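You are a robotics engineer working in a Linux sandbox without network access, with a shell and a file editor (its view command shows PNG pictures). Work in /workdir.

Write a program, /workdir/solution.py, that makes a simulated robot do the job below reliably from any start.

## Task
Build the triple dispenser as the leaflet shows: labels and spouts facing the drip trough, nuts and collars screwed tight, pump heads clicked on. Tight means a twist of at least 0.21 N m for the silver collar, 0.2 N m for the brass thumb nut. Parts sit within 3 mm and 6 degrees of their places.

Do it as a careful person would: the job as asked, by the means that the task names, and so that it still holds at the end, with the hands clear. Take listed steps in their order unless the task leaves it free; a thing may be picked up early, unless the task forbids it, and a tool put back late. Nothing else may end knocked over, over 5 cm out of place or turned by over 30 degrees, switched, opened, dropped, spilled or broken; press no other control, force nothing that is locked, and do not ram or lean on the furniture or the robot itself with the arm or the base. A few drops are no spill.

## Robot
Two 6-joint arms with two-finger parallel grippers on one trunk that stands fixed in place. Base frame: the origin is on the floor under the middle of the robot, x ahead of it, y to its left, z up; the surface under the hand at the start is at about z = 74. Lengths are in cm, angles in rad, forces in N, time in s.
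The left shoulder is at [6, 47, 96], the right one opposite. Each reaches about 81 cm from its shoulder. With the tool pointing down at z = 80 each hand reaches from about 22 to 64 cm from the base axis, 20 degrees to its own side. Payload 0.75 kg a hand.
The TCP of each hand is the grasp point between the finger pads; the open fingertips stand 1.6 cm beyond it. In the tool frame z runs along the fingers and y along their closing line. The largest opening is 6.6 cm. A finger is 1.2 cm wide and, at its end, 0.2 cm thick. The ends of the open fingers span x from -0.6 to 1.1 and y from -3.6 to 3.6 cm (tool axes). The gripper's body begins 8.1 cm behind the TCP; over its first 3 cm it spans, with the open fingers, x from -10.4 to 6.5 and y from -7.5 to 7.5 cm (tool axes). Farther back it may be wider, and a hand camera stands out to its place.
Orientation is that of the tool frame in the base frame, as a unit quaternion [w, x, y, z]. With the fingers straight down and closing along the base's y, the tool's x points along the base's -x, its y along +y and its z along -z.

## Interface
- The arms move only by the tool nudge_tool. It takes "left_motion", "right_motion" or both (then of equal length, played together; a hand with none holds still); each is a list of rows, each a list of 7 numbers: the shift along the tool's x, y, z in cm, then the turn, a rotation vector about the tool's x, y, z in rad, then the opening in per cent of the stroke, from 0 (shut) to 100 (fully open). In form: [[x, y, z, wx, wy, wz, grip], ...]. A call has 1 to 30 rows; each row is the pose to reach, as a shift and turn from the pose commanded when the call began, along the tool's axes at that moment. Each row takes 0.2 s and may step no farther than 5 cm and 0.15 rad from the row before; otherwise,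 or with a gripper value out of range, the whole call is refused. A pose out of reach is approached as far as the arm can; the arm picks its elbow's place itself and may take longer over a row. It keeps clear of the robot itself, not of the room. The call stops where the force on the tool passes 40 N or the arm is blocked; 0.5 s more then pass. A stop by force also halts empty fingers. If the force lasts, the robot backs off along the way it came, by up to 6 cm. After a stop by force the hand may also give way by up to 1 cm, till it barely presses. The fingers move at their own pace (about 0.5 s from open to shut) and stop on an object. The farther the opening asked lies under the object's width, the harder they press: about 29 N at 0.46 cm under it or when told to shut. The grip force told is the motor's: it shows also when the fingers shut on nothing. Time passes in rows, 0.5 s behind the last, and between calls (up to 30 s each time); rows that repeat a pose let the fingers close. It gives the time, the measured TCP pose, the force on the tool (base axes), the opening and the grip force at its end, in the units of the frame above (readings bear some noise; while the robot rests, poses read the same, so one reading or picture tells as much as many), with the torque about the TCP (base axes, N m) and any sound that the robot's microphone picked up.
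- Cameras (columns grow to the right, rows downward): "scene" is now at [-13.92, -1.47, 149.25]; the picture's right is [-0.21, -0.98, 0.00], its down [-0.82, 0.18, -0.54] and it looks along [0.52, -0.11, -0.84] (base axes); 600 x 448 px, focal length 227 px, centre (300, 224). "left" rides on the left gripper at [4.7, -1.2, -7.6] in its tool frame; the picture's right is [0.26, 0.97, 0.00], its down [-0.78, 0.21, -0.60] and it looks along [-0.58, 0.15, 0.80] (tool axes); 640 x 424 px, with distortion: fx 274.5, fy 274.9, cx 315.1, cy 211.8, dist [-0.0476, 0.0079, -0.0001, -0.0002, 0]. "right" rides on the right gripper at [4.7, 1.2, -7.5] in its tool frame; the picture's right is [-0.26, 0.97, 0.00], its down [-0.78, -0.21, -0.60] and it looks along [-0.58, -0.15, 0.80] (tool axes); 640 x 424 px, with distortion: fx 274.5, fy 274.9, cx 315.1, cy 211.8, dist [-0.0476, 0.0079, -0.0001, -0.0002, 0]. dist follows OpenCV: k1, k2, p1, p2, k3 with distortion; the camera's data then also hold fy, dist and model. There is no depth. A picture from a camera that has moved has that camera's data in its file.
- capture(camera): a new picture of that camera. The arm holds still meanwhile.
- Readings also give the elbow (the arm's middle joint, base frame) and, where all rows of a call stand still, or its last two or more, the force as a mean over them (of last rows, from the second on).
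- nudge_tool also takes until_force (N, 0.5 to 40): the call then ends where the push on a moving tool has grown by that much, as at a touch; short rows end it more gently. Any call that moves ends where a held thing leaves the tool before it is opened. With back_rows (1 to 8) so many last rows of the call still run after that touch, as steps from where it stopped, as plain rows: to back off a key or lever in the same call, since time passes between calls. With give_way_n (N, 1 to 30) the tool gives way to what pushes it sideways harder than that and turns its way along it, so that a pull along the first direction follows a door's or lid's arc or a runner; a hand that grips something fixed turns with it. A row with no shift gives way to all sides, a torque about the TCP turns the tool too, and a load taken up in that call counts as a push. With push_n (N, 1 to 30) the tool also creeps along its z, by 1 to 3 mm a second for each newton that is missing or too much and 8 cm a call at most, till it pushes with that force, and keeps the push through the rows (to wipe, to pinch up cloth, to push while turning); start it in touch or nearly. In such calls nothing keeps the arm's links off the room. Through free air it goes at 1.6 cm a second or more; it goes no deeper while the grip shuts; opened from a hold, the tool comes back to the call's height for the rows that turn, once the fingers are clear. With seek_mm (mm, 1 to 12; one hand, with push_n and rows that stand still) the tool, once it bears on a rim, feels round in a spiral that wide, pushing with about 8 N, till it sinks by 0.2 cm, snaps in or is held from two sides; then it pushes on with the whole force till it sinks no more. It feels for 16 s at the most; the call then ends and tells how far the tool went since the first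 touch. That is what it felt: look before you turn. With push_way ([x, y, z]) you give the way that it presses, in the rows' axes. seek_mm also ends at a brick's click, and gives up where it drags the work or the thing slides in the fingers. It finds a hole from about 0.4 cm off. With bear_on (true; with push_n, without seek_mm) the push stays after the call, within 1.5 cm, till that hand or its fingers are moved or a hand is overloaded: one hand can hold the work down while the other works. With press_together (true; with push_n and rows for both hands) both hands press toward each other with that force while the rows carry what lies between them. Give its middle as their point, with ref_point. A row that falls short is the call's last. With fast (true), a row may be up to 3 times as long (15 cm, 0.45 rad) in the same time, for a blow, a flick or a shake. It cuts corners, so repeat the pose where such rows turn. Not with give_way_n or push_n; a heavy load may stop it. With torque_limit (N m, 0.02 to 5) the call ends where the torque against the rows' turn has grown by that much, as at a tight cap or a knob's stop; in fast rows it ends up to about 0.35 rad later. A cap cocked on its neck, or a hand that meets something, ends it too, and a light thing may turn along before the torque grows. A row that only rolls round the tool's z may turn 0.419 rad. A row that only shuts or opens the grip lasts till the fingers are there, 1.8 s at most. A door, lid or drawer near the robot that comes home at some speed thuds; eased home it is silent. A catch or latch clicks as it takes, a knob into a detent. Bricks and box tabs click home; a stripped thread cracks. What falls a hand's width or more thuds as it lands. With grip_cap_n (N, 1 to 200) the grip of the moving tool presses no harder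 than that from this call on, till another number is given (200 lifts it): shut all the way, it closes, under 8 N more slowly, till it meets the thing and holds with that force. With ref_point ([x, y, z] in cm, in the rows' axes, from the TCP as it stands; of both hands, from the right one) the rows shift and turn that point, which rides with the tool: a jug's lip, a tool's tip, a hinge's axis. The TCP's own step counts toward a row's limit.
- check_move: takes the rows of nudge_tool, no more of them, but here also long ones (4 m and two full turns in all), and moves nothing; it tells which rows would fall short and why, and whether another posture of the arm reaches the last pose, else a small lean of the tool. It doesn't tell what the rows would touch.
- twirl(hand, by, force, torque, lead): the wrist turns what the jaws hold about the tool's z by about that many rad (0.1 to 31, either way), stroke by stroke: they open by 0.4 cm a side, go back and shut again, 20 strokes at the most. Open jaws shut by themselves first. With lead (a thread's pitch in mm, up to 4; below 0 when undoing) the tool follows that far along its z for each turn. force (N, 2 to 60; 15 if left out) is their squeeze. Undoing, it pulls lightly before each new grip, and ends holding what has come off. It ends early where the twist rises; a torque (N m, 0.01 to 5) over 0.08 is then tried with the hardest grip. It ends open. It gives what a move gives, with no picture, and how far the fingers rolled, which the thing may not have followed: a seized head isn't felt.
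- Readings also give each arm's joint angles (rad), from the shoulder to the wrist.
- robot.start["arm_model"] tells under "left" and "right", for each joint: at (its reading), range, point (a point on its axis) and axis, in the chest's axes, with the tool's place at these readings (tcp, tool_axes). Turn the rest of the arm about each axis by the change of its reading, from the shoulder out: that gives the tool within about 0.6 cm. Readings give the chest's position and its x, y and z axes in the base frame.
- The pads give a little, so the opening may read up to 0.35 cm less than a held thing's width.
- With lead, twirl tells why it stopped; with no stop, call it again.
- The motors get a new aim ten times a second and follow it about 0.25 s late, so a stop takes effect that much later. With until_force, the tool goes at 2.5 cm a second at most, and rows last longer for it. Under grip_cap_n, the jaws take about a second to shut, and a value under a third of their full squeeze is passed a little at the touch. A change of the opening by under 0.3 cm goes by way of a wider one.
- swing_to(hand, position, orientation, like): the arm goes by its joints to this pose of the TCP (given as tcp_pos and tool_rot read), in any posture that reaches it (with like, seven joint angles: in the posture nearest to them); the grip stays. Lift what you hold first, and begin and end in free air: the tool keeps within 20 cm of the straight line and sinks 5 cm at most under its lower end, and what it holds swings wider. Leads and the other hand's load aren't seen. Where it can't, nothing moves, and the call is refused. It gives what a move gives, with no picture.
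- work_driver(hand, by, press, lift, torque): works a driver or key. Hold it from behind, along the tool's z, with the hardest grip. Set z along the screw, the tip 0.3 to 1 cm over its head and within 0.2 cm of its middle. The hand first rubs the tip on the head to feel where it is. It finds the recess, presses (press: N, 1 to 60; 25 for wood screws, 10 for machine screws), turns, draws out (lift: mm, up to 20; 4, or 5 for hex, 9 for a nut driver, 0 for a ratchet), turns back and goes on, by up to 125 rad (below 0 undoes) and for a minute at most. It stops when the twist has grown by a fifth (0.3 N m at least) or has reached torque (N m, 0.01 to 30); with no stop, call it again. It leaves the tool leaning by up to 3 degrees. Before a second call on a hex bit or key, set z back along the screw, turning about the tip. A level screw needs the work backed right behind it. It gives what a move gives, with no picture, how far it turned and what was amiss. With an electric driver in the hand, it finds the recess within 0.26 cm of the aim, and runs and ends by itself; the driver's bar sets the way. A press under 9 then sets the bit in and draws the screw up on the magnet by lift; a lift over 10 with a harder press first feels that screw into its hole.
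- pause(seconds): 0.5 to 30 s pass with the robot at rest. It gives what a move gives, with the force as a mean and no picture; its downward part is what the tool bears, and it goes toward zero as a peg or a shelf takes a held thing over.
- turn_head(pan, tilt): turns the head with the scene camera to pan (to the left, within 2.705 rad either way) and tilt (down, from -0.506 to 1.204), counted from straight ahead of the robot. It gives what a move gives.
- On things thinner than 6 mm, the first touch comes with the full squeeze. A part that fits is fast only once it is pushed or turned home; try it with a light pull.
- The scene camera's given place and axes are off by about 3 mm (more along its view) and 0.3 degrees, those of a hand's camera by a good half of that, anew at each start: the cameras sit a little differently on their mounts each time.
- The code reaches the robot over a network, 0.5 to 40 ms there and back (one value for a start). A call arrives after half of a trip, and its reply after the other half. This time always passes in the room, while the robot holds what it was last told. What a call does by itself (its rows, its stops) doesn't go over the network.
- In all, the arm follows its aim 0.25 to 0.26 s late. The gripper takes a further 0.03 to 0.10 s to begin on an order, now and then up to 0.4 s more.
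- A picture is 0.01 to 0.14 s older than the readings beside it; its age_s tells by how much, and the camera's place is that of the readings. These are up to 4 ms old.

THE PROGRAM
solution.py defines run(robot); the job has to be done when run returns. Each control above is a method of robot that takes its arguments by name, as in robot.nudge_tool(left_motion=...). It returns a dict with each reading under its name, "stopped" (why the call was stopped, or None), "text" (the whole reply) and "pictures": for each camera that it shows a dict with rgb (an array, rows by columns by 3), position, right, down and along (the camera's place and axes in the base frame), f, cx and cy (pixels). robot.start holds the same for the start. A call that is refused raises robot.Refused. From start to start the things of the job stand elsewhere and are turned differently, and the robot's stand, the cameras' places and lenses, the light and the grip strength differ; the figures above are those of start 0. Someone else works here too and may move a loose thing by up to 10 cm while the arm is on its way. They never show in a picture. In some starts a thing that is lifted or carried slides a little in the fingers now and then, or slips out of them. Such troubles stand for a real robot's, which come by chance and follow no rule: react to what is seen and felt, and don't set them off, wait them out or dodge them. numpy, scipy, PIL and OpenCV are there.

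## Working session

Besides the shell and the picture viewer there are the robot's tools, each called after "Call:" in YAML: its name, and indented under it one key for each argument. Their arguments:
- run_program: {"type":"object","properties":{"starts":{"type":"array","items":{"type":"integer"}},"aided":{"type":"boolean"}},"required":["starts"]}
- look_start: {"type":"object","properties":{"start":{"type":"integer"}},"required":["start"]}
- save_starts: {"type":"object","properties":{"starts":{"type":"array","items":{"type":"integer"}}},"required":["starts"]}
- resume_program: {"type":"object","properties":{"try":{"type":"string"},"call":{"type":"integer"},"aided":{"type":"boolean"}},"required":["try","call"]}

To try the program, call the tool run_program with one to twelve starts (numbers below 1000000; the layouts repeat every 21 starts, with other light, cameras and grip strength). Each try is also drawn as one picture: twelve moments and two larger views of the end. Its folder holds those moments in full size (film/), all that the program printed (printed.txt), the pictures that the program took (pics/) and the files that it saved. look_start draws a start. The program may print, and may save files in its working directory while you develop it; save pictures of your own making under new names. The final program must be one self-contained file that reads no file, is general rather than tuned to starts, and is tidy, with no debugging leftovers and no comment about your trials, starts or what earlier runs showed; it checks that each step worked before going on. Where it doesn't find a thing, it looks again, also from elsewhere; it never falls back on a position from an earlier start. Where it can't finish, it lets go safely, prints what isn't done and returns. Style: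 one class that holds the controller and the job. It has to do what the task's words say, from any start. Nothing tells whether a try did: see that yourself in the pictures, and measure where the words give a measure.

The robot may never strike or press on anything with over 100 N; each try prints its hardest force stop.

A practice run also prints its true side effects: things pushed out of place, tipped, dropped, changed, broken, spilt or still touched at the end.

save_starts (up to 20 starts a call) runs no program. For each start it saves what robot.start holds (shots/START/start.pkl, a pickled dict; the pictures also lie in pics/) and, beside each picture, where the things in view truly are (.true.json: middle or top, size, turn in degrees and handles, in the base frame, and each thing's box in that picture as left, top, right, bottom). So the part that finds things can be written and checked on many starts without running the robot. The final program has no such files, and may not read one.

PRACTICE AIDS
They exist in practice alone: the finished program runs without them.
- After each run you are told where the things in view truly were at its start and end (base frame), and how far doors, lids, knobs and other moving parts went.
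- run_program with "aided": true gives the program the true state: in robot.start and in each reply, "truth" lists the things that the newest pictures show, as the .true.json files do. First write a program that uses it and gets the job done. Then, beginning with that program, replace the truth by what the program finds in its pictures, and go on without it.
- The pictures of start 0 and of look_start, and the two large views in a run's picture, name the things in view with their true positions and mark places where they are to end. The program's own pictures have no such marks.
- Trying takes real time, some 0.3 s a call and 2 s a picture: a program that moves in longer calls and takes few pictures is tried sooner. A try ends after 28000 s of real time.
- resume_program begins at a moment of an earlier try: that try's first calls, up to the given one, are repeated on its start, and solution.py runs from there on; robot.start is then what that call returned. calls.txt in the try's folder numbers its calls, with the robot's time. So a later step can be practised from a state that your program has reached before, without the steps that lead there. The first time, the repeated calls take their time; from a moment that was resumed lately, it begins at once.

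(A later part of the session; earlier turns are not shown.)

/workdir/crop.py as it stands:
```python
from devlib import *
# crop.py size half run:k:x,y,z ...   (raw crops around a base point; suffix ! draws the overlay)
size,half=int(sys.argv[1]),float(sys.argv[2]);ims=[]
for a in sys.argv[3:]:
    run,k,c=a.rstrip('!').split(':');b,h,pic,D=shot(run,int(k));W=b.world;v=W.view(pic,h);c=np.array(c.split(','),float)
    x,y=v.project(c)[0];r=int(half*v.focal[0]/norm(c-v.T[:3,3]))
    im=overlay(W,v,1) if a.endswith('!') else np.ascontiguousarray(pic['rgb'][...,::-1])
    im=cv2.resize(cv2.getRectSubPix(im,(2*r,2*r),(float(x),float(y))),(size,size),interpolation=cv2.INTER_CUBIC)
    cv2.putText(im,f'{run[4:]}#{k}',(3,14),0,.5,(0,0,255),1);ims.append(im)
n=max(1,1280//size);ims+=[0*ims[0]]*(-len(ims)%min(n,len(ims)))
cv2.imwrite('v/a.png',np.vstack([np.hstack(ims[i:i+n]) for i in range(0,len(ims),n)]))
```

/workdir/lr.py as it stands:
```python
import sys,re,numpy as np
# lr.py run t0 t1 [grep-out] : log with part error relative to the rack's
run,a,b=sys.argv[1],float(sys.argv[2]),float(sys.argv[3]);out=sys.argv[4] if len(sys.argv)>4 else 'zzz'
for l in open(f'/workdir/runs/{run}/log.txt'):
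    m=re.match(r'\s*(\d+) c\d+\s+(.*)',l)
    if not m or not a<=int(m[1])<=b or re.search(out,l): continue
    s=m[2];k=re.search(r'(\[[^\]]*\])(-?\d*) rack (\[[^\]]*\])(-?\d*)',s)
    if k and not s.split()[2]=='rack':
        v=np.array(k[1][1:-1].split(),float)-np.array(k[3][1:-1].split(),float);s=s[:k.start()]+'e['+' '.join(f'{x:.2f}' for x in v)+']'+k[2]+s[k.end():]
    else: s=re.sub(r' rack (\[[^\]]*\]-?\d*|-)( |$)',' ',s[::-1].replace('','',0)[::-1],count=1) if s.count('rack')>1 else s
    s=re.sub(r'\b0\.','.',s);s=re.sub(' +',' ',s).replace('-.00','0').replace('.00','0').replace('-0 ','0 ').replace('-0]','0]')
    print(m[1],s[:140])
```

Call:
run_program:
  starts: [84,85,86,87,88,89,90,92,94,95,98,99]
  aided: true

```text
start 84: the program ran to its end; ended at 919 s after 567 calls; force stops 0; side effects: none; picture: runs/027_start84/film.png
truly, at the start (base frame, cm): dispenser rack middle [43.5, -12.2, 80.2], turned -90.0 degrees; shampoo bottle middle [41.1, 8.0, 80.3], turned -99.0 degrees; white pump middle [55.4, -35.7, 81.5], turned 86.0 degrees; conditioner bottle middle [67.8, 19.1, 80.3], turned -175.0 degrees; white pump middle [55.0, -41.2, 81.5], turned 86.0 degrees; body wash bottle middle [43.3, 37.8, 80.3], turned -125.0 degrees; white pump middle [54.5, -46.6, 81.5], turned 86.0 degrees; spacer sleeve middle [34.4, 33.1, 78.3], turned 102.0 degrees; spacer sleeve middle [47.5, 24.7, 78.3], turned 85.0 degrees; lock bar middle [63.0, -7.0, 75.6], turned -89.0 degrees; drip trough middle [30.8, -12.3, 75.3], turned -87.0 degrees; drip grid middle [31.3, -33.9, 75.7], turned -106.0 degrees; silver collar middle [57.1, -27.0, 74.9], turned -100.0 degrees; black pump head middle [64.5, -32.5, 75.0], turned 179.0 degrees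; silver collar middle [42.0, -52.9, 74.9], turned -157.0 degrees; black pump head middle [32.5, -52.5, 75.0], turned -21.0 degrees
truly, at the end (base frame, cm): dispenser rack middle [43.5, -12.2, 80.2], turned -90.0 degrees; shampoo bottle middle [44.9, 14.6, 80.3], turned -75.0 degrees; white pump middle [55.4, -35.7, 81.5], turned 86.0 degrees; conditioner bottle middle [67.8, 19.1, 80.3], turned -175.0 degrees; white pump middle [55.0, -41.2, 81.5], turned 86.0 degrees; body wash bottle middle [43.3, 37.8, 80.3], turned -125.0 degrees; white pump middle [54.5, -46.6, 81.5], turned 86.0 degrees; spacer sleeve middle [34.4, 33.1, 78.3], turned 102.0 degrees; spacer sleeve middle [47.5, 24.7, 78.3], turned 85.0 degrees; lock bar middle [63.0, -7.0, 75.6], turned -89.0 degrees; drip trough middle [30.8, -12.3, 75.3], turned -87.0 degrees; drip grid middle [31.8, -33.4, 75.4], turned -94.0 degrees; silver collar middle [57.1, -27.0, 74.9], turned -100.0 degrees; black pump head middle [64.5, -32.5, 75.0], turned 179.0 degrees; silver collar middle [42.0, -52.9, 74.9], turned -157.0 degrees; black pump head middle [32.5, -52.5, 75.0], turned -21.0 degrees
Giving up: the fingers do not get around the grid.
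Not fitted: 1 x trough, 1 x grid, 1 x shampoo, 1 x conditioner, 1 x body wash, 2 x sleeve, 1 x bar, 2 x nut, 3 x pump, 3 x collar, 3 x head
>sh <grid slipped from fingers> S0 <grid?> seek:grid <grid??> S118 R <fingers do not get around grid> S90 R <grid was not caught> S175 R <grid was not caught> S173 R <grid was not caught> S175 R <grid was not caught> S117 R <fingers do not get around grid> S116 R <fingers do not get around grid> | anchors 14 real 1187 cpu 176 MB 353

start 85: the program ran to its end; ended at 785 s after 448 calls; force stops 4, the hardest at 50 N; side effects: none; picture: runs/027_start85/film.png
truly, at the start (base frame, cm): dispenser rack middle [51.9, 4.1, 80.2], turned -92.0 degrees; shampoo bottle middle [43.8, 28.3, 80.3], turned 1.0 degrees; white pump middle [52.6, -19.7, 81.5], turned 83.0 degrees; conditioner bottle middle [60.0, 37.2, 80.3], turned -7.0 degrees; white pump middle [51.9, -25.2, 81.5], turned 83.0 degrees; body wash bottle middle [34.5, 21.8, 80.3], turned 171.0 degrees; white pump middle [51.3, -30.6, 81.5], turned 83.0 degrees; spacer sleeve middle [34.2, 33.3, 78.3], turned 125.0 degrees; lock bar middle [66.3, 6.6, 75.6], turned -88.0 degrees; drip trough middle [30.5, 6.1, 75.3], turned 92.0 degrees; drip grid middle [35.5, -24.1, 75.7], turned -84.0 degrees; silver collar middle [39.9, -1.4, 74.9], turned -155.0 degrees; black pump head middle [42.8, -17.0, 75.0], turned -90.0 degrees; silver collar middle [37.0, -8.9, 74.9], turned 128.0 degrees; black pump head middle [41.8, -28.4, 75.0], turned 20.0 degrees; silver collar middle [53.1, -38.6, 74.9], turned -135.0 degrees
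truly, at the end (base frame, cm): dispenser rack middle [36.2, -9.2, 80.2], turned -89.0 degrees; shampoo bottle middle [43.8, 28.3, 80.3], turned 1.0 degrees; white pump middle [51.9, -22.0, 81.5], turned 90.0 degrees; conditioner bottle middle [60.0, 37.2, 80.3], turned -7.0 degrees; white pump middle [51.9, -27.3, 81.5], turned 90.0 degrees; body wash bottle middle [38.6, -17.2, 81.5], turned -86.0 degrees; white pump middle [51.9, -32.8, 81.5], turned 91.0 degrees; spacer sleeve middle [34.2, 33.3, 78.3], turned 125.0 degrees; lock bar middle [66.3, 6.6, 75.6], turned -88.0 degrees; drip trough middle [32.8, -9.3, 76.1], turned -89.0 degrees; drip grid middle [32.9, -9.3, 76.9], turned -89.0 degrees; silver collar middle [42.0, -30.5, 74.9], turned 102.0 degrees; black pump head middle [60.5, -45.1, 75.0], turned -106.0 degrees; silver collar middle [62.6, -35.5, 74.9], turned 107.0 degrees; black pump head middle [35.3, -49.8, 75.0], turned -105.0 degrees; silver collar middle [53.1, -38.6, 74.9], turned -135.0 degrees
Giving up: the right arm was stopped in row 4 (right hand): the force on the tool passed its limit at 44 N (the readings are from after the stop); the commanded pose is now the measured one.
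Not fitted: 1 x shampoo, 1 x conditioner, 1 x body wash, 2 x sleeve, 1 x bar, 2 x nut, 3 x pump, 3 x collar, 3 x head
>gr >tr >he >he >co >co >nu <nut?> S0 >nu D D t g <body wash slipped from fingers> S0 >bo <body wash slipped from fingers> S0i <body wash?> S0i <body wash?> S0i <body wash?> S0i <body wash?> S89 R <right arm was stopped in row 14 (right hand): force on tool passed its limit at 50 N (readings are from after stop); commanded pose is now measured one> R <right arm was stopped in row 4 (right hand): force on tool passed its limit at 43 N (readings are from after stop); commanded pose is now measured one> R <right arm was stopped in row 4 (right hand): force on tool passed its limit at 46 N (readings are from after stop); commanded pose is now measured one> R <right arm was stopped in row 4 (right hand): force on tool passed its limit at 44 N (readings are from after stop); commanded pose is now measured one> | anchors 8 real 992 cpu 79 MB 329

start 86: the program ran to its end; ended at 491 s after 308 calls; force stops 0; side effects: none; picture: runs/027_start86/film.png
truly, at the start (base frame, cm): dispenser rack middle [45.8, 6.7, 80.2], turned -92.0 degrees; shampoo bottle middle [44.2, 28.6, 80.3], turned 175.0 degrees; white pump middle [57.2, -14.6, 81.5], turned 82.0 degrees; conditioner bottle middle [58.2, 43.2, 80.3], turned 165.0 degrees; white pump middle [56.4, -20.1, 81.5], turned 82.0 degrees; body wash bottle middle [34.2, 28.5, 80.3], turned -122.0 degrees; white pump middle [55.7, -25.5, 81.5], turned 82.0 degrees; spacer sleeve middle [29.8, 39.5, 78.3], turned 125.0 degrees; spacer sleeve middle [48.8, 34.8, 78.3], turned 105.0 degrees; lock bar middle [58.4, 7.3, 75.6], turned -83.0 degrees; drip trough middle [33.4, 2.4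, 75.3], turned -97.0 degrees; drip grid middle [32.1, -29.1, 75.7], turned -77.0 degrees; silver collar middle [26.7, 17.1, 74.9], turned 23.0 degrees; black pump head middle [51.4, -35.2, 75.0], turned 160.0 degrees; silver collar middle [47.8, -12.3, 74.9], turned -115.0 degrees; black pump head middle [40.2, -41.1, 75.0], turned -60.0 degrees
truly, at the end (base frame, cm): dispenser rack middle [32.0, -7.3, 80.2], turned -92.0 degrees; shampoo bottle middle [44.5, 29.4, 80.3], turned 173.0 degrees; white pump middle [57.2, -14.6, 81.5], turned 82.0 degrees; conditioner bottle middle [40.4, 46.4, 80.3], turned -90.0 degrees; white pump middle [56.4, -20.1, 81.5], turned 82.0 degrees; body wash bottle middle [34.1, -14.3, 81.1], turned -93.0 degrees; white pump middle [55.7, -25.5, 81.5], turned 82.0 degrees; spacer sleeve middle [29.8, 39.5, 78.3], turned 125.0 degrees; spacer sleeve middle [48.8, 34.8, 78.3], turned 105.0 degrees; lock bar middle [58.5, 7.3, 75.6], turned -83.0 degrees; drip trough middle [28.7, -7.3, 76.1], turned -92.0 degrees; drip grid middle [28.7, -7.5, 76.9], turned -91.0 degrees; silver collar middle [26.7, 17.1, 74.9], turned 23.0 degrees; black pump head middle [51.4, -35.2, 75.0], turned 160.0 degrees; silver collar middle [46.6, -23.2, 74.9], turned -130.0 degrees; black pump head middle [40.2, -41.1, 75.0], turned -60.0 degrees
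Giving up: the fallen conditioner is out of reach.
Not fitted: 1 x shampoo, 1 x conditioner, 2 x sleeve, 1 x bar, 2 x nut, 3 x pump, 3 x collar, 3 x head
>gr >tr >co D t g b SLIP28 <conditioner> S88 R >co S92 R <fallen conditioner is out of reach> R <fallen conditioner is out of reach> | anchors 6 real 647 cpu 55 MB 349

start 87: the program ran to its end; ended at 2857 s after 1662 calls; force stops 0; side effects: none; picture: runs/027_start87/film.png
truly, at the start (base frame, cm): dispenser rack middle [46.4, -12.6, 80.2], turned 83.0 degrees; shampoo bottle middle [32.6, 2.9, 80.3], turned -49.0 degrees; white pump middle [50.9, -39.1, 81.5], turned 98.0 degrees; conditioner bottle middle [29.8, 23.8, 80.3], turned -154.0 degrees; white pump middle [51.7, -44.6, 81.5], turned 98.0 degrees; body wash bottle middle [56.2, 9.2, 80.3], turned 123.0 degrees; white pump middle [52.5, -50.0, 81.5], turned 98.0 degrees; spacer sleeve middle [38.3, 11.1, 78.3], turned 61.0 degrees; spacer sleeve middle [41.8, 29.6, 78.3], turned 53.0 degrees; lock bar middle [61.2, -12.8, 75.6], turned -90.0 degrees; drip trough middle [31.2, -21.0, 75.3], turned -70.0 degrees; drip grid middle [27.7, -46.5, 75.7], turned -94.0 degrees; silver collar middle [61.5, -33.0, 74.9], turned -95.0 degrees; black pump head middle [37.6, -36.6, 75.0], turned 34.0 degrees; silver collar middle [34.4, -44.7, 74.9], turned -79.0 degrees; black pump head middle [35.7, -55.0, 75.0], turned 151.0 degrees
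truly, at the end (base frame, cm): dispenser rack middle [37.0, -6.9, 80.2], turned 91.0 degrees; shampoo bottle middle [34.9, -13.9, 81.1], turned 90.0 degrees; white pump middle [34.6, 0.0, 84.1], turned 143.0 degrees; conditioner bottle middle [34.7, -7.0, 81.1], turned 90.0 degrees; white pump middle [34.7, -7.0, 84.1], turned 129.0 degrees; body wash bottle middle [34.6, 0.0, 81.1], turned 91.0 degrees; white pump middle [35.0, -13.9, 84.1], turned 151.0 degrees; spacer sleeve middle [34.9, -19.7, 80.5], turned -78.0 degrees; spacer sleeve middle [34.7, 5.8, 80.5], turned 5.0 degrees; lock bar middle [34.7, -7.0, 85.0], turned -89.0 degrees; drip trough middle [40.5, -6.8, 76.1], turned -89.0 degrees; drip grid middle [40.4, -6.7, 76.9], turned -89.0 degrees; silver collar middle [34.6, 0.0, 87.8], turned -23.0 degrees; black pump head middle [36.3, 0.0, 90.7], turned 89.0 degrees; silver collar middle [34.7, -7.0, 87.8], turned -28.0 degrees; black pump head middle [41.1, -20.3, 79.0], turned -134.0 degrees
Not fitted: 1 x nut, 1 x head
>sh >tr D ~ ? ~ ~ t g >sh s ~ ~ c b s s ~ ~ ~ b SLIP6 <nut> S89 R <nut slipped from fingers> S0 <there is no way to move nut> <there is no way to move nut> GIVEUP n p SLIP0 <pump> S0i p SLIP43 <pump> S0i p c SLIP27 <collar> S0 c c SLIP0 <head> S88 R <head was not caught> R <head was not caught> S88 R <head was not caught> S91 R <head?> S86 R <head was not caught> S92 R <head?> S90 R <head?> S88 R <head?> S93 R <head?> GIVEUP SLIP47 <head> S0 h SLIP0 <head> S180 R >he S177 R >he S92 R >he S0 h | anchors 20 real 3749 cpu 353 MB 350

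start 88: the program ran to its end; ended at 478 s after 275 calls; force stops 0; side effects: big conditioner is still touched; picture: runs/027_start88/film.png
truly, at the start (base frame, cm): dispenser rack middle [45.1, 6.1, 80.2], turned -93.0 degrees; shampoo bottle middle [28.8, 28.7, 80.3], turned 4.0 degrees; white pump middle [56.2, -20.1, 81.5], turned 81.0 degrees; conditioner bottle middle [39.0, 52.8, 80.3], turned -166.0 degrees; white pump middle [55.4, -25.5, 81.5], turned 81.0 degrees; body wash bottle middle [47.8, 27.7, 80.3], turned 96.0 degrees; white pump middle [54.5, -30.9, 81.5], turned 81.0 degrees; spacer sleeve middle [46.0, 34.4, 78.3], turned 51.0 degrees; spacer sleeve middle [34.7, 33.5, 78.3], turned 109.0 degrees; lock bar middle [59.2, 9.3, 75.6], turned -100.0 degrees; drip trough middle [32.1, 0.5, 75.3], turned 87.0 degrees; drip grid middle [39.9, -42.6, 75.7], turned -8.0 degrees; silver collar middle [44.2, -20.5, 74.9], turned -77.0 degrees; black pump head middle [35.0, -16.0, 75.0], turned 106.0 degrees; silver collar middle [33.1, -25.4, 74.9], turned -169.0 degrees; black pump head middle [56.9, -9.6, 75.0], turned 90.0 degrees
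truly, at the end (base frame, cm): dispenser rack middle [32.4, -5.2, 80.2], turned -89.0 degrees; shampoo bottle middle [28.8, 28.7, 80.3], turned 4.0 degrees; white pump middle [56.2, -20.1, 81.5], turned 81.0 degrees; conditioner bottle middle [21.6, 16.6, 76.3], turned 139.0 degrees; white pump middle [55.4, -25.5, 81.5], turned 81.0 degrees; body wash bottle middle [34.8, -12.2, 81.1], turned -89.0 degrees; white pump middle [54.5, -30.9, 81.5], turned 81.0 degrees; spacer sleeve middle [46.0, 34.4, 78.3], turned 51.0 degrees; spacer sleeve middle [34.7, 33.5, 78.3], turned 109.0 degrees; lock bar middle [59.2, 9.3, 75.6], turned -100.0 degrees; drip trough middle [29.1, -5.3, 76.1], turned 91.0 degrees; drip grid middle [29.0, -5.1, 76.9], turned 91.0 degrees; silver collar middle [44.2, -20.5, 74.9], turned -77.0 degrees; black pump head middle [62.1, -45.4, 75.0], turned 75.0 degrees; silver collar middle [33.1, -25.4, 74.9], turned -169.0 degrees; black pump head middle [56.9, -9.6, 75.0], turned 90.0 degrees
Giving up: the fallen conditioner is out of reach.
Not fitted: 1 x shampoo, 1 x conditioner, 2 x sleeve, 1 x bar, 2 x nut, 3 x pump, 3 x collar, 3 x head
>tr >he D t g b SLIP8 <conditioner> S90 R <conditioner?> S89 R <fallen conditioner is out of reach> R <fallen conditioner is out of reach> | anchors 3 real 673 cpu 56 MB 347

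start 89: the program ran to its end; ended at 2587 s after 1894 calls; force stops 0; side effects: collar is still touched; picture: runs/027_start89/film.png
truly, at the start (base frame, cm): dispenser rack middle [53.2, -0.7, 80.2], turned -93.0 degrees; shampoo bottle middle [33.2, 5.9, 80.3], turned 103.0 degrees; white pump middle [60.5, -39.8, 81.5], turned 61.0 degrees; conditioner bottle middle [36.9, 37.1, 80.3], turned 132.0 degrees; white pump middle [57.9, -44.6, 81.5], turned 61.0 degrees; body wash bottle middle [66.7, 23.2, 80.3], turned 108.0 degrees; white pump middle [55.2, -49.4, 81.5], turned 61.0 degrees; spacer sleeve middle [39.4, 17.0, 78.3], turned 83.0 degrees; spacer sleeve middle [46.7, 27.9, 78.3], turned 74.0 degrees; lock bar middle [68.3, -15.4, 75.6], turned -91.0 degrees; drip trough middle [39.0, -10.1, 75.3], turned 70.0 degrees; drip grid middle [32.4, -48.1, 75.7], turned 77.0 degrees; silver collar middle [43.7, -40.8, 74.9], turned 80.0 degrees; black pump head middle [39.2, -25.6, 75.0], turned -155.0 degrees; silver collar middle [56.8, -25.3, 74.9], turned -42.0 degrees; black pump head middle [32.1, -33.7, 75.0], turned 24.0 degrees
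truly, at the end (base frame, cm): dispenser rack middle [36.8, -10.1, 80.2], turned -92.0 degrees; shampoo bottle middle [39.2, -3.2, 81.1], turned -92.0 degrees; white pump middle [39.0, -3.1, 84.1], turned 115.0 degrees; conditioner bottle middle [39.0, -10.1, 81.1], turned -92.0 degrees; white pump middle [39.1, -10.1, 84.2], turned 101.0 degrees; body wash bottle middle [39.0, -16.5, 82.5], turned -92.0 degrees; white pump middle [38.4, -17.2, 85.4], turned 80.0 degrees; spacer sleeve middle [38.5, -22.9, 80.5], turned 50.0 degrees; spacer sleeve middle [39.6, 2.6, 80.5], turned 46.0 degrees; lock bar middle [38.8, -10.2, 86.0], turned 87.0 degrees; drip trough middle [33.3, -9.9, 76.1], turned 88.0 degrees; drip grid middle [33.4, -9.8, 76.9], turned 88.0 degrees; silver collar middle [52.3, -8.0, 74.9], turned 72.0 degrees; black pump head middle [50.7, -56.9, 75.0], turned 134.0 degrees; silver collar middle [39.3, -3.2, 89.2], turned -14.0 degrees; black pump head middle [32.1, -33.7, 75.0], turned 24.0 degrees
>sh <trough?> S0 >tr >he >co >nu D ^ ~ ~ t g >bo b c s >sl s s >ba ~ b >nu ~ n ~ n SLIP36 <pump> S0i p SLIP0 <pump> S0i p p SLIP0 <collar> S0i <rack?> S0 >co ~ <collar has swung in fingers> >co <rack?> S0 >co ~ ~ ~ <rack?> S0 >co <rack?> S0 >co ~ ~ ~ <rack?> S0 >co ~ <collar has swung in fingers> >co <rack?> S0 >co <rack?> GIVEUP >co S0 ~ c TIME | anchors 22 real 4301 cpu 243 MB 351

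start 90: the program ran to its end; ended at 548 s after 332 calls; force stops 0; side effects: big conditioner on the floor; picture: runs/027_start90/film.png
truly, at the start (base frame, cm): dispenser rack middle [47.5, -1.0, 80.2], turned -87.0 degrees; shampoo bottle middle [60.6, 15.0, 80.3], turned -13.0 degrees; white pump middle [50.2, -28.3, 81.5], turned 83.0 degrees; conditioner bottle middle [26.3, 18.3, 80.3], turned 166.0 degrees; white pump middle [49.5, -33.8, 81.5], turned 83.0 degrees; body wash bottle middle [63.9, 23.9, 80.3], turned -65.0 degrees; white pump middle [48.9, -39.3, 81.5], turned 83.0 degrees; spacer sleeve middle [29.3, 35.0, 78.3], turned 69.0 degrees; spacer sleeve middle [35.2, 36.9, 78.3], turned 81.0 degrees; lock bar middle [61.1, -4.6, 75.6], turned -89.0 degrees; drip trough middle [34.9, 6.3, 75.3], turned -78.0 degrees; drip grid middle [38.0, -27.7, 75.7], turned 113.0 degrees; silver collar middle [70.3, -33.5, 74.9], turned -29.0 degrees; black pump head middle [65.1, -51.1, 75.0], turned -18.0 degrees; silver collar middle [57.8, -24.6, 74.9], turned 3.0 degrees; black pump head middle [51.7, -49.4, 75.0], turned -14.0 degrees
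truly, at the end (base frame, cm): dispenser rack middle [33.7, -7.6, 80.2], turned -92.0 degrees; shampoo bottle middle [60.6, 15.0, 80.3], turned -13.0 degrees; white pump middle [50.2, -28.3, 81.5], turned 83.0 degrees; white pump middle [49.5, -33.8, 81.5], turned 83.0 degrees; body wash bottle middle [35.7, -14.7, 81.1], turned -94.0 degrees; white pump middle [48.9, -39.3, 81.5], turned 83.0 degrees; spacer sleeve middle [29.3, 35.0, 78.3], turned 69.0 degrees; spacer sleeve middle [35.2, 36.9, 78.3], turned 81.0 degrees; lock bar middle [61.1, -4.6, 75.6], turned -89.0 degrees; drip trough middle [30.3, -7.6, 76.1], turned -92.0 degrees; drip grid middle [30.3, -7.4, 76.9], turned 88.0 degrees; silver collar middle [70.3, -33.5, 74.9], turned -29.0 degrees; black pump head middle [65.1, -51.1, 75.0], turned -18.0 degrees; silver collar middle [57.8, -24.6, 74.9], turned 3.0 degrees; black pump head middle [51.7, -49.4, 75.0], turned -14.0 degrees; silver collar middle [61.1, -31.1, 74.9], turned -5.0 degrees
Giving up: the fallen conditioner is out of reach.
Not fitted: 1 x shampoo, 1 x conditioner, 2 x sleeve, 1 x bar, 2 x nut, 3 x pump, 3 x collar, 3 x head
>gr >tr D t g SLIP48 <body wash> S0 b SLIP15 <conditioner> S92 R <conditioner?> S90 R <fallen conditioner is out of reach> R <fallen conditioner is out of reach> | anchors 4 real 717 cpu 71 MB 352

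start 92: the program ran to its end; ended at 1809 s after 1279 calls; force stops 0; side effects: none; picture: runs/027_start92/film.png
truly, at the start (base frame, cm): dispenser rack middle [45.7, -8.7, 80.2], turned -86.0 degrees; shampoo bottle middle [63.4, 28.2, 80.3], turned -1.0 degrees; white pump middle [47.3, -29.8, 81.5], turned 109.0 degrees; conditioner bottle middle [35.6, 15.4, 80.3], turned -145.0 degrees; white pump middle [49.2, -35.0, 81.5], turned 109.0 degrees; body wash bottle middle [51.3, 13.2, 80.3], turned 3.0 degrees; white pump middle [51.0, -40.2, 81.5], turned 109.0 degrees; spacer sleeve middle [46.6, 24.0, 78.3], turned 91.0 degrees; spacer sleeve middle [33.3, 27.0, 78.3], turned 103.0 degrees; lock bar middle [60.0, -3.1, 75.6], turned -83.0 degrees; drip trough middle [33.2, -6.5, 75.3], turned -91.0 degrees; drip grid middle [33.3, -44.8, 75.7], turned 128.0 degrees; silver collar middle [60.5, -34.7, 74.9], turned -119.0 degrees; black pump head middle [26.0, -1.4, 75.0], turned -36.0 degrees; silver collar middle [31.1, -25.0, 74.9], turned 45.0 degrees; black pump head middle [37.8, -30.0, 75.0], turned -154.0 degrees
truly, at the end (base frame, cm): dispenser rack middle [33.1, -7.9, 80.2], turned -92.0 degrees; shampoo bottle middle [35.6, -1.0, 81.1], turned -92.0 degrees; white pump middle [35.5, -0.9, 84.1], turned 144.0 degrees; conditioner bottle middle [35.3, -8.0, 81.1], turned -92.0 degrees; body wash bottle middle [35.2, -14.9, 81.1], turned -92.0 degrees; white pump middle [35.3, -14.9, 84.1], turned 150.0 degrees; spacer sleeve middle [35.0, -20.7, 80.5], turned 16.0 degrees; spacer sleeve middle [35.7, 4.8, 80.5], turned -49.0 degrees; lock bar middle [35.4, -8.0, 85.0], turned -92.0 degrees; drip trough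 middle [29.7, -7.7, 76.1], turned -92.0 degrees; drip grid middle [29.8, -7.6, 76.9], turned 88.0 degrees; silver collar middle [35.2, -14.9, 87.8], turned -96.0 degrees; black pump head middle [33.6, -15.3, 90.7], turned -75.0 degrees; silver collar middle [35.3, -8.0, 87.8], turned 69.0 degrees; black pump head middle [33.9, -0.9, 90.7], turned -94.0 degrees; silver collar middle [35.6, -1.0, 87.0], turned 109.0 degrees
The dispenser is built.
>tr >he >co D t g >bo b c ~ ~ s >sl s <sleeve slipped from fingers> S90 R >sl S0 s >ba b >nu SLIP0 <nut> S0i ? n SLIP0 <nut> S0i n SLIP0 <pump> S0i p SLIP30 <pump> S0i p p c c SLIP0 <collar> S0i c SLIP0 <head> S0i h SLIP44 <head> S0 h h | anchors 21 real 2697 cpu 179 MB 296

start 94: the program ran to its end; ended at 2189 s after 1432 calls; force stops 0; side effects: none; picture: runs/027_start94/film.png
truly, at the start (base frame, cm): dispenser rack middle [47.2, -5.2, 80.2], turned 95.0 degrees; shampoo bottle middle [32.3, 8.2, 80.3], turned -169.0 degrees; white pump middle [57.5, -33.6, 81.5], turned 87.0 degrees; conditioner bottle middle [46.9, 38.6, 80.3], turned 30.0 degrees; white pump middle [57.3, -39.1, 81.5], turned 87.0 degrees; body wash bottle middle [51.4, 16.7, 80.3], turned 114.0 degrees; white pump middle [57.0, -44.6, 81.5], turned 87.0 degrees; spacer sleeve middle [46.3, 30.2, 78.3], turned 118.0 degrees; spacer sleeve middle [37.5, 38.3, 78.3], turned 128.0 degrees; lock bar middle [63.7, -2.3, 75.6], turned -85.0 degrees; drip trough middle [32.6, -8.1, 75.3], turned -87.0 degrees; drip grid middle [31.9, -39.8, 75.7], turned 109.0 degrees; silver collar middle [42.5, -31.4, 74.9], turned 172.0 degrees; black pump head middle [72.2, -28.1, 75.0], turned -98.0 degrees; silver collar middle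 [26.9, -5.4, 74.9], turned 176.0 degrees; black pump head middle [30.2, -24.0, 75.0], turned 137.0 degrees
truly, at the end (base frame, cm): dispenser rack middle [37.7, -7.7, 80.2], turned 90.0 degrees; shampoo bottle middle [35.5, -14.7, 81.1], turned 89.0 degrees; white pump middle [35.5, -0.6, 84.1], turned 134.0 degrees; conditioner bottle middle [35.4, -7.7, 81.1], turned 90.0 degrees; white pump middle [35.4, -7.8, 84.1], turned 132.0 degrees; body wash bottle middle [35.5, -0.6, 81.1], turned 90.0 degrees; white pump middle [35.5, -14.7, 84.1], turned 137.0 degrees; spacer sleeve middle [35.4, -20.4, 80.5], turned 79.0 degrees; spacer sleeve middle [35.6, 5.1, 80.5], turned 55.0 degrees; lock bar middle [35.5, -7.6, 85.0], turned -90.0 degrees; drip trough middle [41.1, -7.6, 76.1], turned -90.0 degrees; drip grid middle [41.0, -7.6, 76.9], turned 89.0 degrees; silver collar middle [35.4, -7.7, 87.8], turned -154.0 degrees; black pump head middle [37.2, -0.6, 90.7], turned 90.0 degrees; silver collar middle [27.5, -3.7, 74.9], turned 120.0 degrees; black pump head middle [37.2, -14.7, 90.7], turned 91.0 degrees
Not fitted: 1 x collar
>sh >tr >he D SLIP35 <trough> S0 ^ ~ ~ ~ ~ ~ ~ t <grid slipped from fingers> S0 SLIP0 <grid> S0i <grid does not sit right> g >sh SLIP0 <shampoo> S0i s SLIP48 <conditioner> S88 R >co S0 <conditioner?> S0 c b >sl s SLIP11 <sleeve> S90 R >sl S0 s D >ba SLIP0 <bar> S0 ~ b >nu n SLIP0 <nut> S0i ~ n SLIP0 <pump> S0i p p p c c SLIP4 <collar> S178 R <fallen collar is out of reach> R <fallen collar is out of reach> GIVEUP SLIP0 <head> S0 h SLIP33 <head> S0 <head?> S0 h >he <head slipped from fingers> S92 R >he S0 h | anchors 22 real 2947 cpu 216 MB 299

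start 95: the program ran to its end; ended at 2392 s after 1423 calls; force stops 0; side effects: none; picture: runs/027_start95/film.png
truly, at the start (base frame, cm): dispenser rack middle [45.9, 3.3, 80.2], turned 83.0 degrees; shampoo bottle middle [44.6, 24.0, 80.3], turned -81.0 degrees; white pump middle [56.9, -24.1, 81.5], turned 93.0 degrees; conditioner bottle middle [57.7, 28.2, 80.3], turned 175.0 degrees; white pump middle [57.2, -29.6, 81.5], turned 93.0 degrees; body wash bottle middle [37.6, 34.9, 80.3], turned 33.0 degrees; white pump middle [57.5, -35.1, 81.5], turned 93.0 degrees; spacer sleeve middle [27.3, 45.5, 78.3], turned 79.0 degrees; spacer sleeve middle [51.3, 33.7, 78.3], turned 86.0 degrees; lock bar middle [60.7, 8.4, 75.6], turned -97.0 degrees; drip trough middle [32.4, 11.1, 75.3], turned -93.0 degrees; drip grid middle [37.8, -38.5, 75.7], turned 156.0 degrees; silver collar middle [67.5, -15.9, 74.9], turned 0.0 degrees; black pump head middle [48.8, -15.1, 75.0], turned 93.0 degrees; silver collar middle [61.0, -15.8, 74.9], turned 58.0 degrees; black pump head middle [30.4, -21.0, 75.0], turned -5.0 degrees
truly, at the end (base frame, cm): dispenser rack middle [37.2, -6.5, 80.2], turned 88.0 degrees; shampoo bottle middle [34.7, -13.4, 81.1], turned 89.0 degrees; white pump middle [35.3, 0.6, 84.1], turned 134.0 degrees; conditioner bottle middle [35.0, -6.4, 81.1], turned 87.0 degrees; body wash bottle middle [35.2, 0.6, 81.1], turned 88.0 degrees; white pump middle [57.3, -35.1, 81.5], turned 94.0 degrees; spacer sleeve middle [35.3, 6.4, 80.5], turned -152.0 degrees; spacer sleeve middle [34.6, -19.2, 80.5], turned 28.0 degrees; lock bar middle [35.0, -6.4, 85.0], turned 88.0 degrees; drip trough middle [40.7, -6.6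, 76.1], turned 88.0 degrees; drip grid middle [40.8, -6.6, 76.9], turned 88.0 degrees; silver collar middle [35.0, -6.4, 87.0], turned 94.0 degrees; black pump head middle [36.7, -6.4, 90.7], turned 88.0 degrees; silver collar middle [35.2, 0.6, 87.8], turned 105.0 degrees; silver collar middle [35.3, -27.7, 74.9], turned -54.0 degrees; black pump head middle [33.5, -47.0, 75.0], turned 120.0 degrees
Not fitted: 1 x nut, 1 x pump, 1 x collar, 2 x head
>tr >he >he >he >co D D t g SLIP39 <shampoo> S0 s ~ c b >sl s SLIP0 <sleeve> S90 R >sl S90 R >sl S94 R >sl S0 s <bar slipped from fingers> S0 >ba <bar slipped from fingers> S0 <bar?> S0 <bar?> S0 >ba SLIP0 <bar> S0i ~ ~ b >nu SLIP1 <nut> seek:nut <nut??> seek:nut <nut??> GIVEUP n SLIP30 <pump> S83 R <fallen pump is out of reach> R <fallen pump is out of reach> GIVEUP p SLIP1 <pump> S0i p <collar slipped from fingers> S0 SLIP0 <collar> S0i c SLIP4 <collar> S0 >co c SLIP0 <head> S0 >he h SLIP16 <head> S88 R <fallen head is out of reach> R <fallen head is out of reach> GIVEUP | anchors 19 real 3751 cpu 259 MB 487

start 98: the program ran to its end; ended at 1727 s after 1210 calls; force stops 0; side effects: none; picture: runs/027_start98/film.png
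truly, at the start (base frame, cm): dispenser rack middle [47.4, -5.5, 80.2], turned -92.0 degrees; shampoo bottle middle [36.2, 34.0, 80.3], turned -114.0 degrees; white pump middle [69.9, -22.6, 81.5], turned 81.0 degrees; conditioner bottle middle [59.7, 20.1, 80.3], turned 25.0 degrees; white pump middle [69.0, -28.1, 81.5], turned 81.0 degrees; body wash bottle middle [45.9, 16.6, 80.3], turned 162.0 degrees; white pump middle [68.1, -33.5, 81.5], turned 81.0 degrees; spacer sleeve middle [48.4, 25.2, 78.3], turned 82.0 degrees; spacer sleeve middle [47.1, 39.4, 78.3], turned 81.0 degrees; lock bar middle [59.4, -2.2, 75.6], turned -87.0 degrees; drip trough middle [31.2, 4.8, 75.3], turned -77.0 degrees; drip grid middle [26.3, -31.9, 75.7], turned -92.0 degrees; silver collar middle [30.7, -12.4, 74.9], turned 53.0 degrees; black pump head middle [37.1, -36.6, 75.0], turned 151.0 degrees; silver collar middle [56.7, -26.8, 74.9], turned 3.0 degrees; black pump head middle [34.4, -23.7, 75.0], turned 25.0 degrees
truly, at the end (base frame, cm): dispenser rack middle [32.5, -7.4, 80.2], turned -91.0 degrees; shampoo bottle middle [34.8, -0.5, 81.1], turned -91.0 degrees; white pump middle [34.9, -0.5, 84.1], turned 87.0 degrees; conditioner bottle middle [34.8, -7.3, 81.1], turned -91.0 degrees; body wash bottle middle [34.6, -14.4, 81.1], turned -92.0 degrees; white pump middle [34.7, -14.4, 84.1], turned 84.0 degrees; spacer sleeve middle [34.4, -20.2, 80.5], turned 6.0 degrees; spacer sleeve middle [35.0, 5.3, 80.5], turned 33.0 degrees; lock bar middle [34.8, -7.3, 85.0], turned -91.0 degrees; drip trough middle [29.1, -7.4, 76.1], turned -91.0 degrees; drip grid middle [29.2, -7.2, 76.9], turned -91.0 degrees; silver collar middle [34.6, -14.4, 87.8], turned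 81.0 degrees; black pump head middle [33.1, -7.3, 90.7], turned -91.0 degrees; silver collar middle [34.8, -7.3, 87.8], turned 27.0 degrees; black pump head middle [33.1, -0.4, 90.7], turned -90.0 degrees; silver collar middle [34.8, -0.5, 87.8], turned -164.0 degrees
The dispenser is built.
>gr >tr >he >co D SLIP55 <trough> S0 ~ t g >bo ~ ~ b c s >sl s s >ba b SLIP0 <nut> S0i n ~ n SLIP0 <pump> S0i p p p SLIP0 <collar> S0i c c SLIP2 <collar> S179 R >co S89 R >co S0 c h SLIP31 <head> S0 h h | anchors 14 real 2390 cpu 169 MB 295

start 99: the program ran to its end; ended at 2349 s after 1708 calls; force stops 0; side effects: collar is still touched; picture: runs/027_start99/film.png
truly, at the start (base frame, cm): dispenser rack middle [48.3, 0.8, 80.2], turned -94.0 degrees; shampoo bottle middle [70.7, 27.5, 80.3], turned 5.0 degrees; white pump middle [68.8, -18.7, 81.5], turned 81.0 degrees; conditioner bottle middle [33.2, 19.5, 80.3], turned 86.0 degrees; white pump middle [68.0, -24.2, 81.5], turned 81.0 degrees; body wash bottle middle [60.6, 27.9, 80.3], turned -175.0 degrees; white pump middle [67.2, -29.6, 81.5], turned 81.0 degrees; spacer sleeve middle [44.8, 36.6, 78.3], turned 123.0 degrees; spacer sleeve middle [45.9, 30.5, 78.3], turned 99.0 degrees; lock bar middle [61.8, 3.5, 75.6], turned -94.0 degrees; drip trough middle [34.4, -2.8, 75.3], turned -88.0 degrees; drip grid middle [34.4, -25.8, 75.7], turned 91.0 degrees; silver collar middle [59.7, -21.3, 74.9], turned 85.0 degrees; black pump head middle [61.9, -49.8, 75.0], turned -7.0 degrees; silver collar middle [47.8, -34.1, 74.9], turned 145.0 degrees; black pump head middle [46.5, -22.4, 75.0], turned -163.0 degrees
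truly, at the end (base frame, cm): dispenser rack middle [35.8, -9.3, 80.2], turned -90.0 degrees; shampoo bottle middle [38.2, -2.3, 81.1], turned -90.0 degrees; white pump middle [38.2, -2.3, 84.2], turned 131.0 degrees; conditioner bottle middle [38.0, -9.3, 81.1], turned -91.0 degrees; white pump middle [37.9, -9.3, 84.2], turned 75.0 degrees; body wash bottle middle [38.0, -15.7, 82.2], turned -90.0 degrees; white pump middle [37.9, -16.5, 85.2], turned 49.0 degrees; spacer sleeve middle [38.2, 3.4, 80.5], turned 80.0 degrees; spacer sleeve middle [37.9, -22.1, 80.5], turned 41.0 degrees; lock bar middle [38.1, -9.4, 85.8], turned -91.0 degrees; drip trough middle [32.5, -9.3, 76.1], turned -90.0 degrees; drip grid middle [32.6, -9.1, 76.9], turned -90.0 degrees; silver collar middle [38.1, -2.3, 87.8], turned 117.0 degrees; silver collar middle [60.4, 7.9, 75.6], turned 73.0 degrees; black pump head middle [35.3, -49.7, 75.0], turned -120.0 degrees; silver collar middle [38.0, -9.3, 87.8], turned -42.0 degrees
>gr >tr >he D D ~ t g >bo b c s >sl s s >ba ~ ~ b >nu n ~ n SLIP0 <pump> S0i p p p SLIP0 <collar> S0i ~ ~ ~ <collar has swung in fingers> >co ~ ~ <collar has swung in fingers> >co ~ <collar has swung in fingers> >co ~ ~ ~ ~ ~ ~ ~ <collar?> S0i c c TIME | anchors 36 real 4307 cpu 194 MB 316
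```

```bash
cd /workdir; t=$(grep -m1 "TROUBLE the grid slipped" runs/027_start84/log.txt | awk '{print $1}'); python3 lr.py 027_start84 $((t-12)) 9999 'Trouble|==|NEW' | cut -c1-110 | head -42
```

```text
70 #17 r grid e[-.18 -.11 -.02]-0
72 #18 r grid e[-.19 -.10 -.03]-0
76 width 1.14 33.2
78 in [.26 0 .85]
80 ! /14 stopped in row 10 (right hand): the held thing left the tool; the commanded pose is now the measured 
80 TROUBLE the grid slipped from the fingers
92 #20 in place .31 [34.4 -33.2 74.0]
92 #20 sightings 1.71@[32.9 -33.9]t0 .54@[34.0 -28.3]t90 .28@[29.1 -37.7]t90
102 #22 sightings 1.62@[33.0 -34.1]t0 .78@[22.3 -35.8]t0 .61@[22.3 -38.0]t0
102 found [33.1 -34.2 74.0] [.06 -.55 0]-2
102 grasp grid right 0 1 .0 [33.1 -34.2 74.0]
108 #23 r grid e[.26 .34 -.01]-2
111 #24 r NOT SEEN grid e[-.84 .64 .09]-15
111 TROUBLE the grid is not where it should be
121 #26 in place .31 [32.8 -33.5 74.0]
121 #26 sightings .78@[22.3 -43.1]t0 .61@[22.3 -37.7]t0 .56@[22.3 -32.4]t0
131 #28 sightings .16@[31.4 -38.9]t0
140 #30 sightings .26@[31.9 -32.2]t0 .23@[31.6 -34.6]t0 .13@[31.7 -40.6]t0
154 #35 sightings .33@[22.2 -33.5]t0 .27@[31.7 -33.8]t0 .20@[21.8 -1.5]t0
161 #37 sightings .26@[31.7 -34.2]t0 .22@[31.7 -32.0]t0 .14@[33.3 -25.4]t0
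170 #39 sightings .51@[22.2 -38.9]t0 .41@[22.2 -33.6]t0 .24@[32.0 -34.2]t0
181 #44 sightings .33@[22.2 -33.5]t0 .27@[22.2 -38.6]t0 .27@[31.7 -33.8]t0
191 #46 sightings .26@[31.5 -34.3]t0 .24@[31.0 -31.8]t0
200 #48 sightings .27@[30.5 -33.8]t0 .13@[31.5 -41.7]t0
200 #48 sightings
200 #48 sightings .72@[65.9 1.2]t0 .61@[65.8 -20.2]t0 .52@[60.4 -12.7]t0
210 #50 sightings .49@[68.3 -4.0]t0 .28@[68.4 4.1]t0 .24@[61.2 -3.7]t0
216 #52 sightings .25@[69.0 -26.3]t0 .22@[61.3 -15.3]t0 .18@[61.3 -17.9]t0
216 TROUBLE the grid is not to be found
227 #54 in place .32 [32.8 -32.9 74.0]
227 #54 sightings .78@[31.5 -33.9]t119 .78@[22.2 -45.1]t0 .59@[22.3 -37.6]t0
235 #56 sightings .79@[31.5 -33.9]t119 .73@[30.6 -30.9]t90 .72@[31.0 -28.3]t90
242 #58 sightings 1.03@[31.5 -33.9]t119 .34@[31.0 -40.0]t119 .23@[29.5 -33.6]t0
242 found [33.0 -34.1 76.2] [1.49 -.38 2.91]1
242 grasp grid right 7 4 .3 [33.0 -34.1 76.2]
247 #59 r grid e[1.38 -.01 2.88]1
249 ! unt=14.0 /7 stopped in row 6 (right hand): the force on the tool changed by as much as was asked; the co
250 #60 r grid e[1.38 -.12 2.89]1
252 ! unt=14.0 /6 r3 the force on the t F [0 -1 6] M00
261 ! unt=14.0 /9 r6 the force on the t F [0 0 7] M-.01
269 ! unt=14.0 /7 r4 the force on the t F [0 0 6] M0.01
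272 TROUBLE the fingers do not get around the grid
```

```bash
cd /workdir; t=$(grep "TROUBLE the body wash slipped" runs/027_start85/log.txt | tail -1| awk '{print $1}'); python3 lr.py 027_start85 $((t-8)) 9999 'Trouble|==|NEW' | cut -c1-110 | head -32
```

```text
527 width 2.46 20.4
528 in [.41 0 .76]
534 TROUBLE the body wash slipped from the fingers
548 #79 in place 1.53 [38.8 -16.8 76.1]
548 found [38.8 -16.8 76.1] [.31 .75 1.42]0
548 label body wash [3.0 -1.0 -1.0 -1.0] True
548 grasp body wash right 0 0 .0 [38.8 -16.8 76.1]
557 #80 r NOT SEEN body wash e[-.18 .55 1.40]0
557 TROUBLE the body wash is not where it should be
569 #82 in place 1.42 [38.8 -16.3 76.1]
569 found [38.8 -16.3 76.1] [.30 1.35 1.42]3
569 label body wash [3.0 -1.0 -1.0 -1.0] True
569 grasp body wash right 0 0 .0 [38.8 -16.3 76.1]
577 #83 r NOT SEEN body wash e[-.17 1.16 1.40]3
577 TROUBLE the body wash is not where it should be
589 #85 in place 1.45 [38.8 -16.6 76.1]
589 found [38.8 -16.6 76.1] [.30 1.01 1.42]2
589 label body wash [3.0 -1.0 -1.0 -1.0] True
589 grasp body wash right 0 0 .0 [38.8 -16.6 76.1]
598 #86 r NOT SEEN body wash e[-.18 .82 1.40]2
598 TROUBLE the body wash is not where it should be
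610 #88 in place 1.46 [38.7 -16.4 76.1]
610 #88 sightings .23@[43.8 -27.0]t90 .17@[43.8 -24.9]t90 .13@[40.7 -26.9]t90
628 #93 sightings .26@[43.4 -27.5]t90 .19@[44.3 -21.3]t90 .07@[39.6 -25.4]t90
636 #95 sightings .11@[41.2 -24.2]t0
648 #100 sightings .26@[43.4 -27.5]t90 .19@[44.3 -21.3]t90 .07@[39.6 -25.4]t90
657 #102 sightings .12@[41.1 -23.8]t0
657 #102 sightings
657 #102 sightings .69@[40.5 -18.1]t90 .65@[38.9 -12.9]t90 .49@[36.9 -16.5]t90
666 #104 sightings .72@[35.7 -16.2]t90 .65@[39.0 -18.3]t0 .64@[38.9 -13.5]t90
678 #106 sightings .52@[38.7 -14.1]t90 .50@[40.3 -19.2]t90 .29@[37.2 -6.4]t0
678 found [38.7 -16.4 76.1] [.22 1.17 1.42]2
```

```bash
cd /workdir; rm -f v/a.png; OMP_NUM_THREADS=1 python3 crop.py 320 12 027_start84:18:31.3,-33.9,76 027_start84:19:32,-33.9,75 027_start84:23:32,-33.9,75! 027_start84:24:32,-33.9,75! 027_start84:25:32,-33.9,75 027_start84:26:32,-33.9,75 027_start84:58:32,-33.9,75 027_start84:59:32,-33.9,75! 027_start85:78:38.6,-17,81 027_start85:79:38.6,-17,81 027_start85:80:38.6,-17,86! 027_start85:82:38.6,-17,81!
```

```text
(no output)
```

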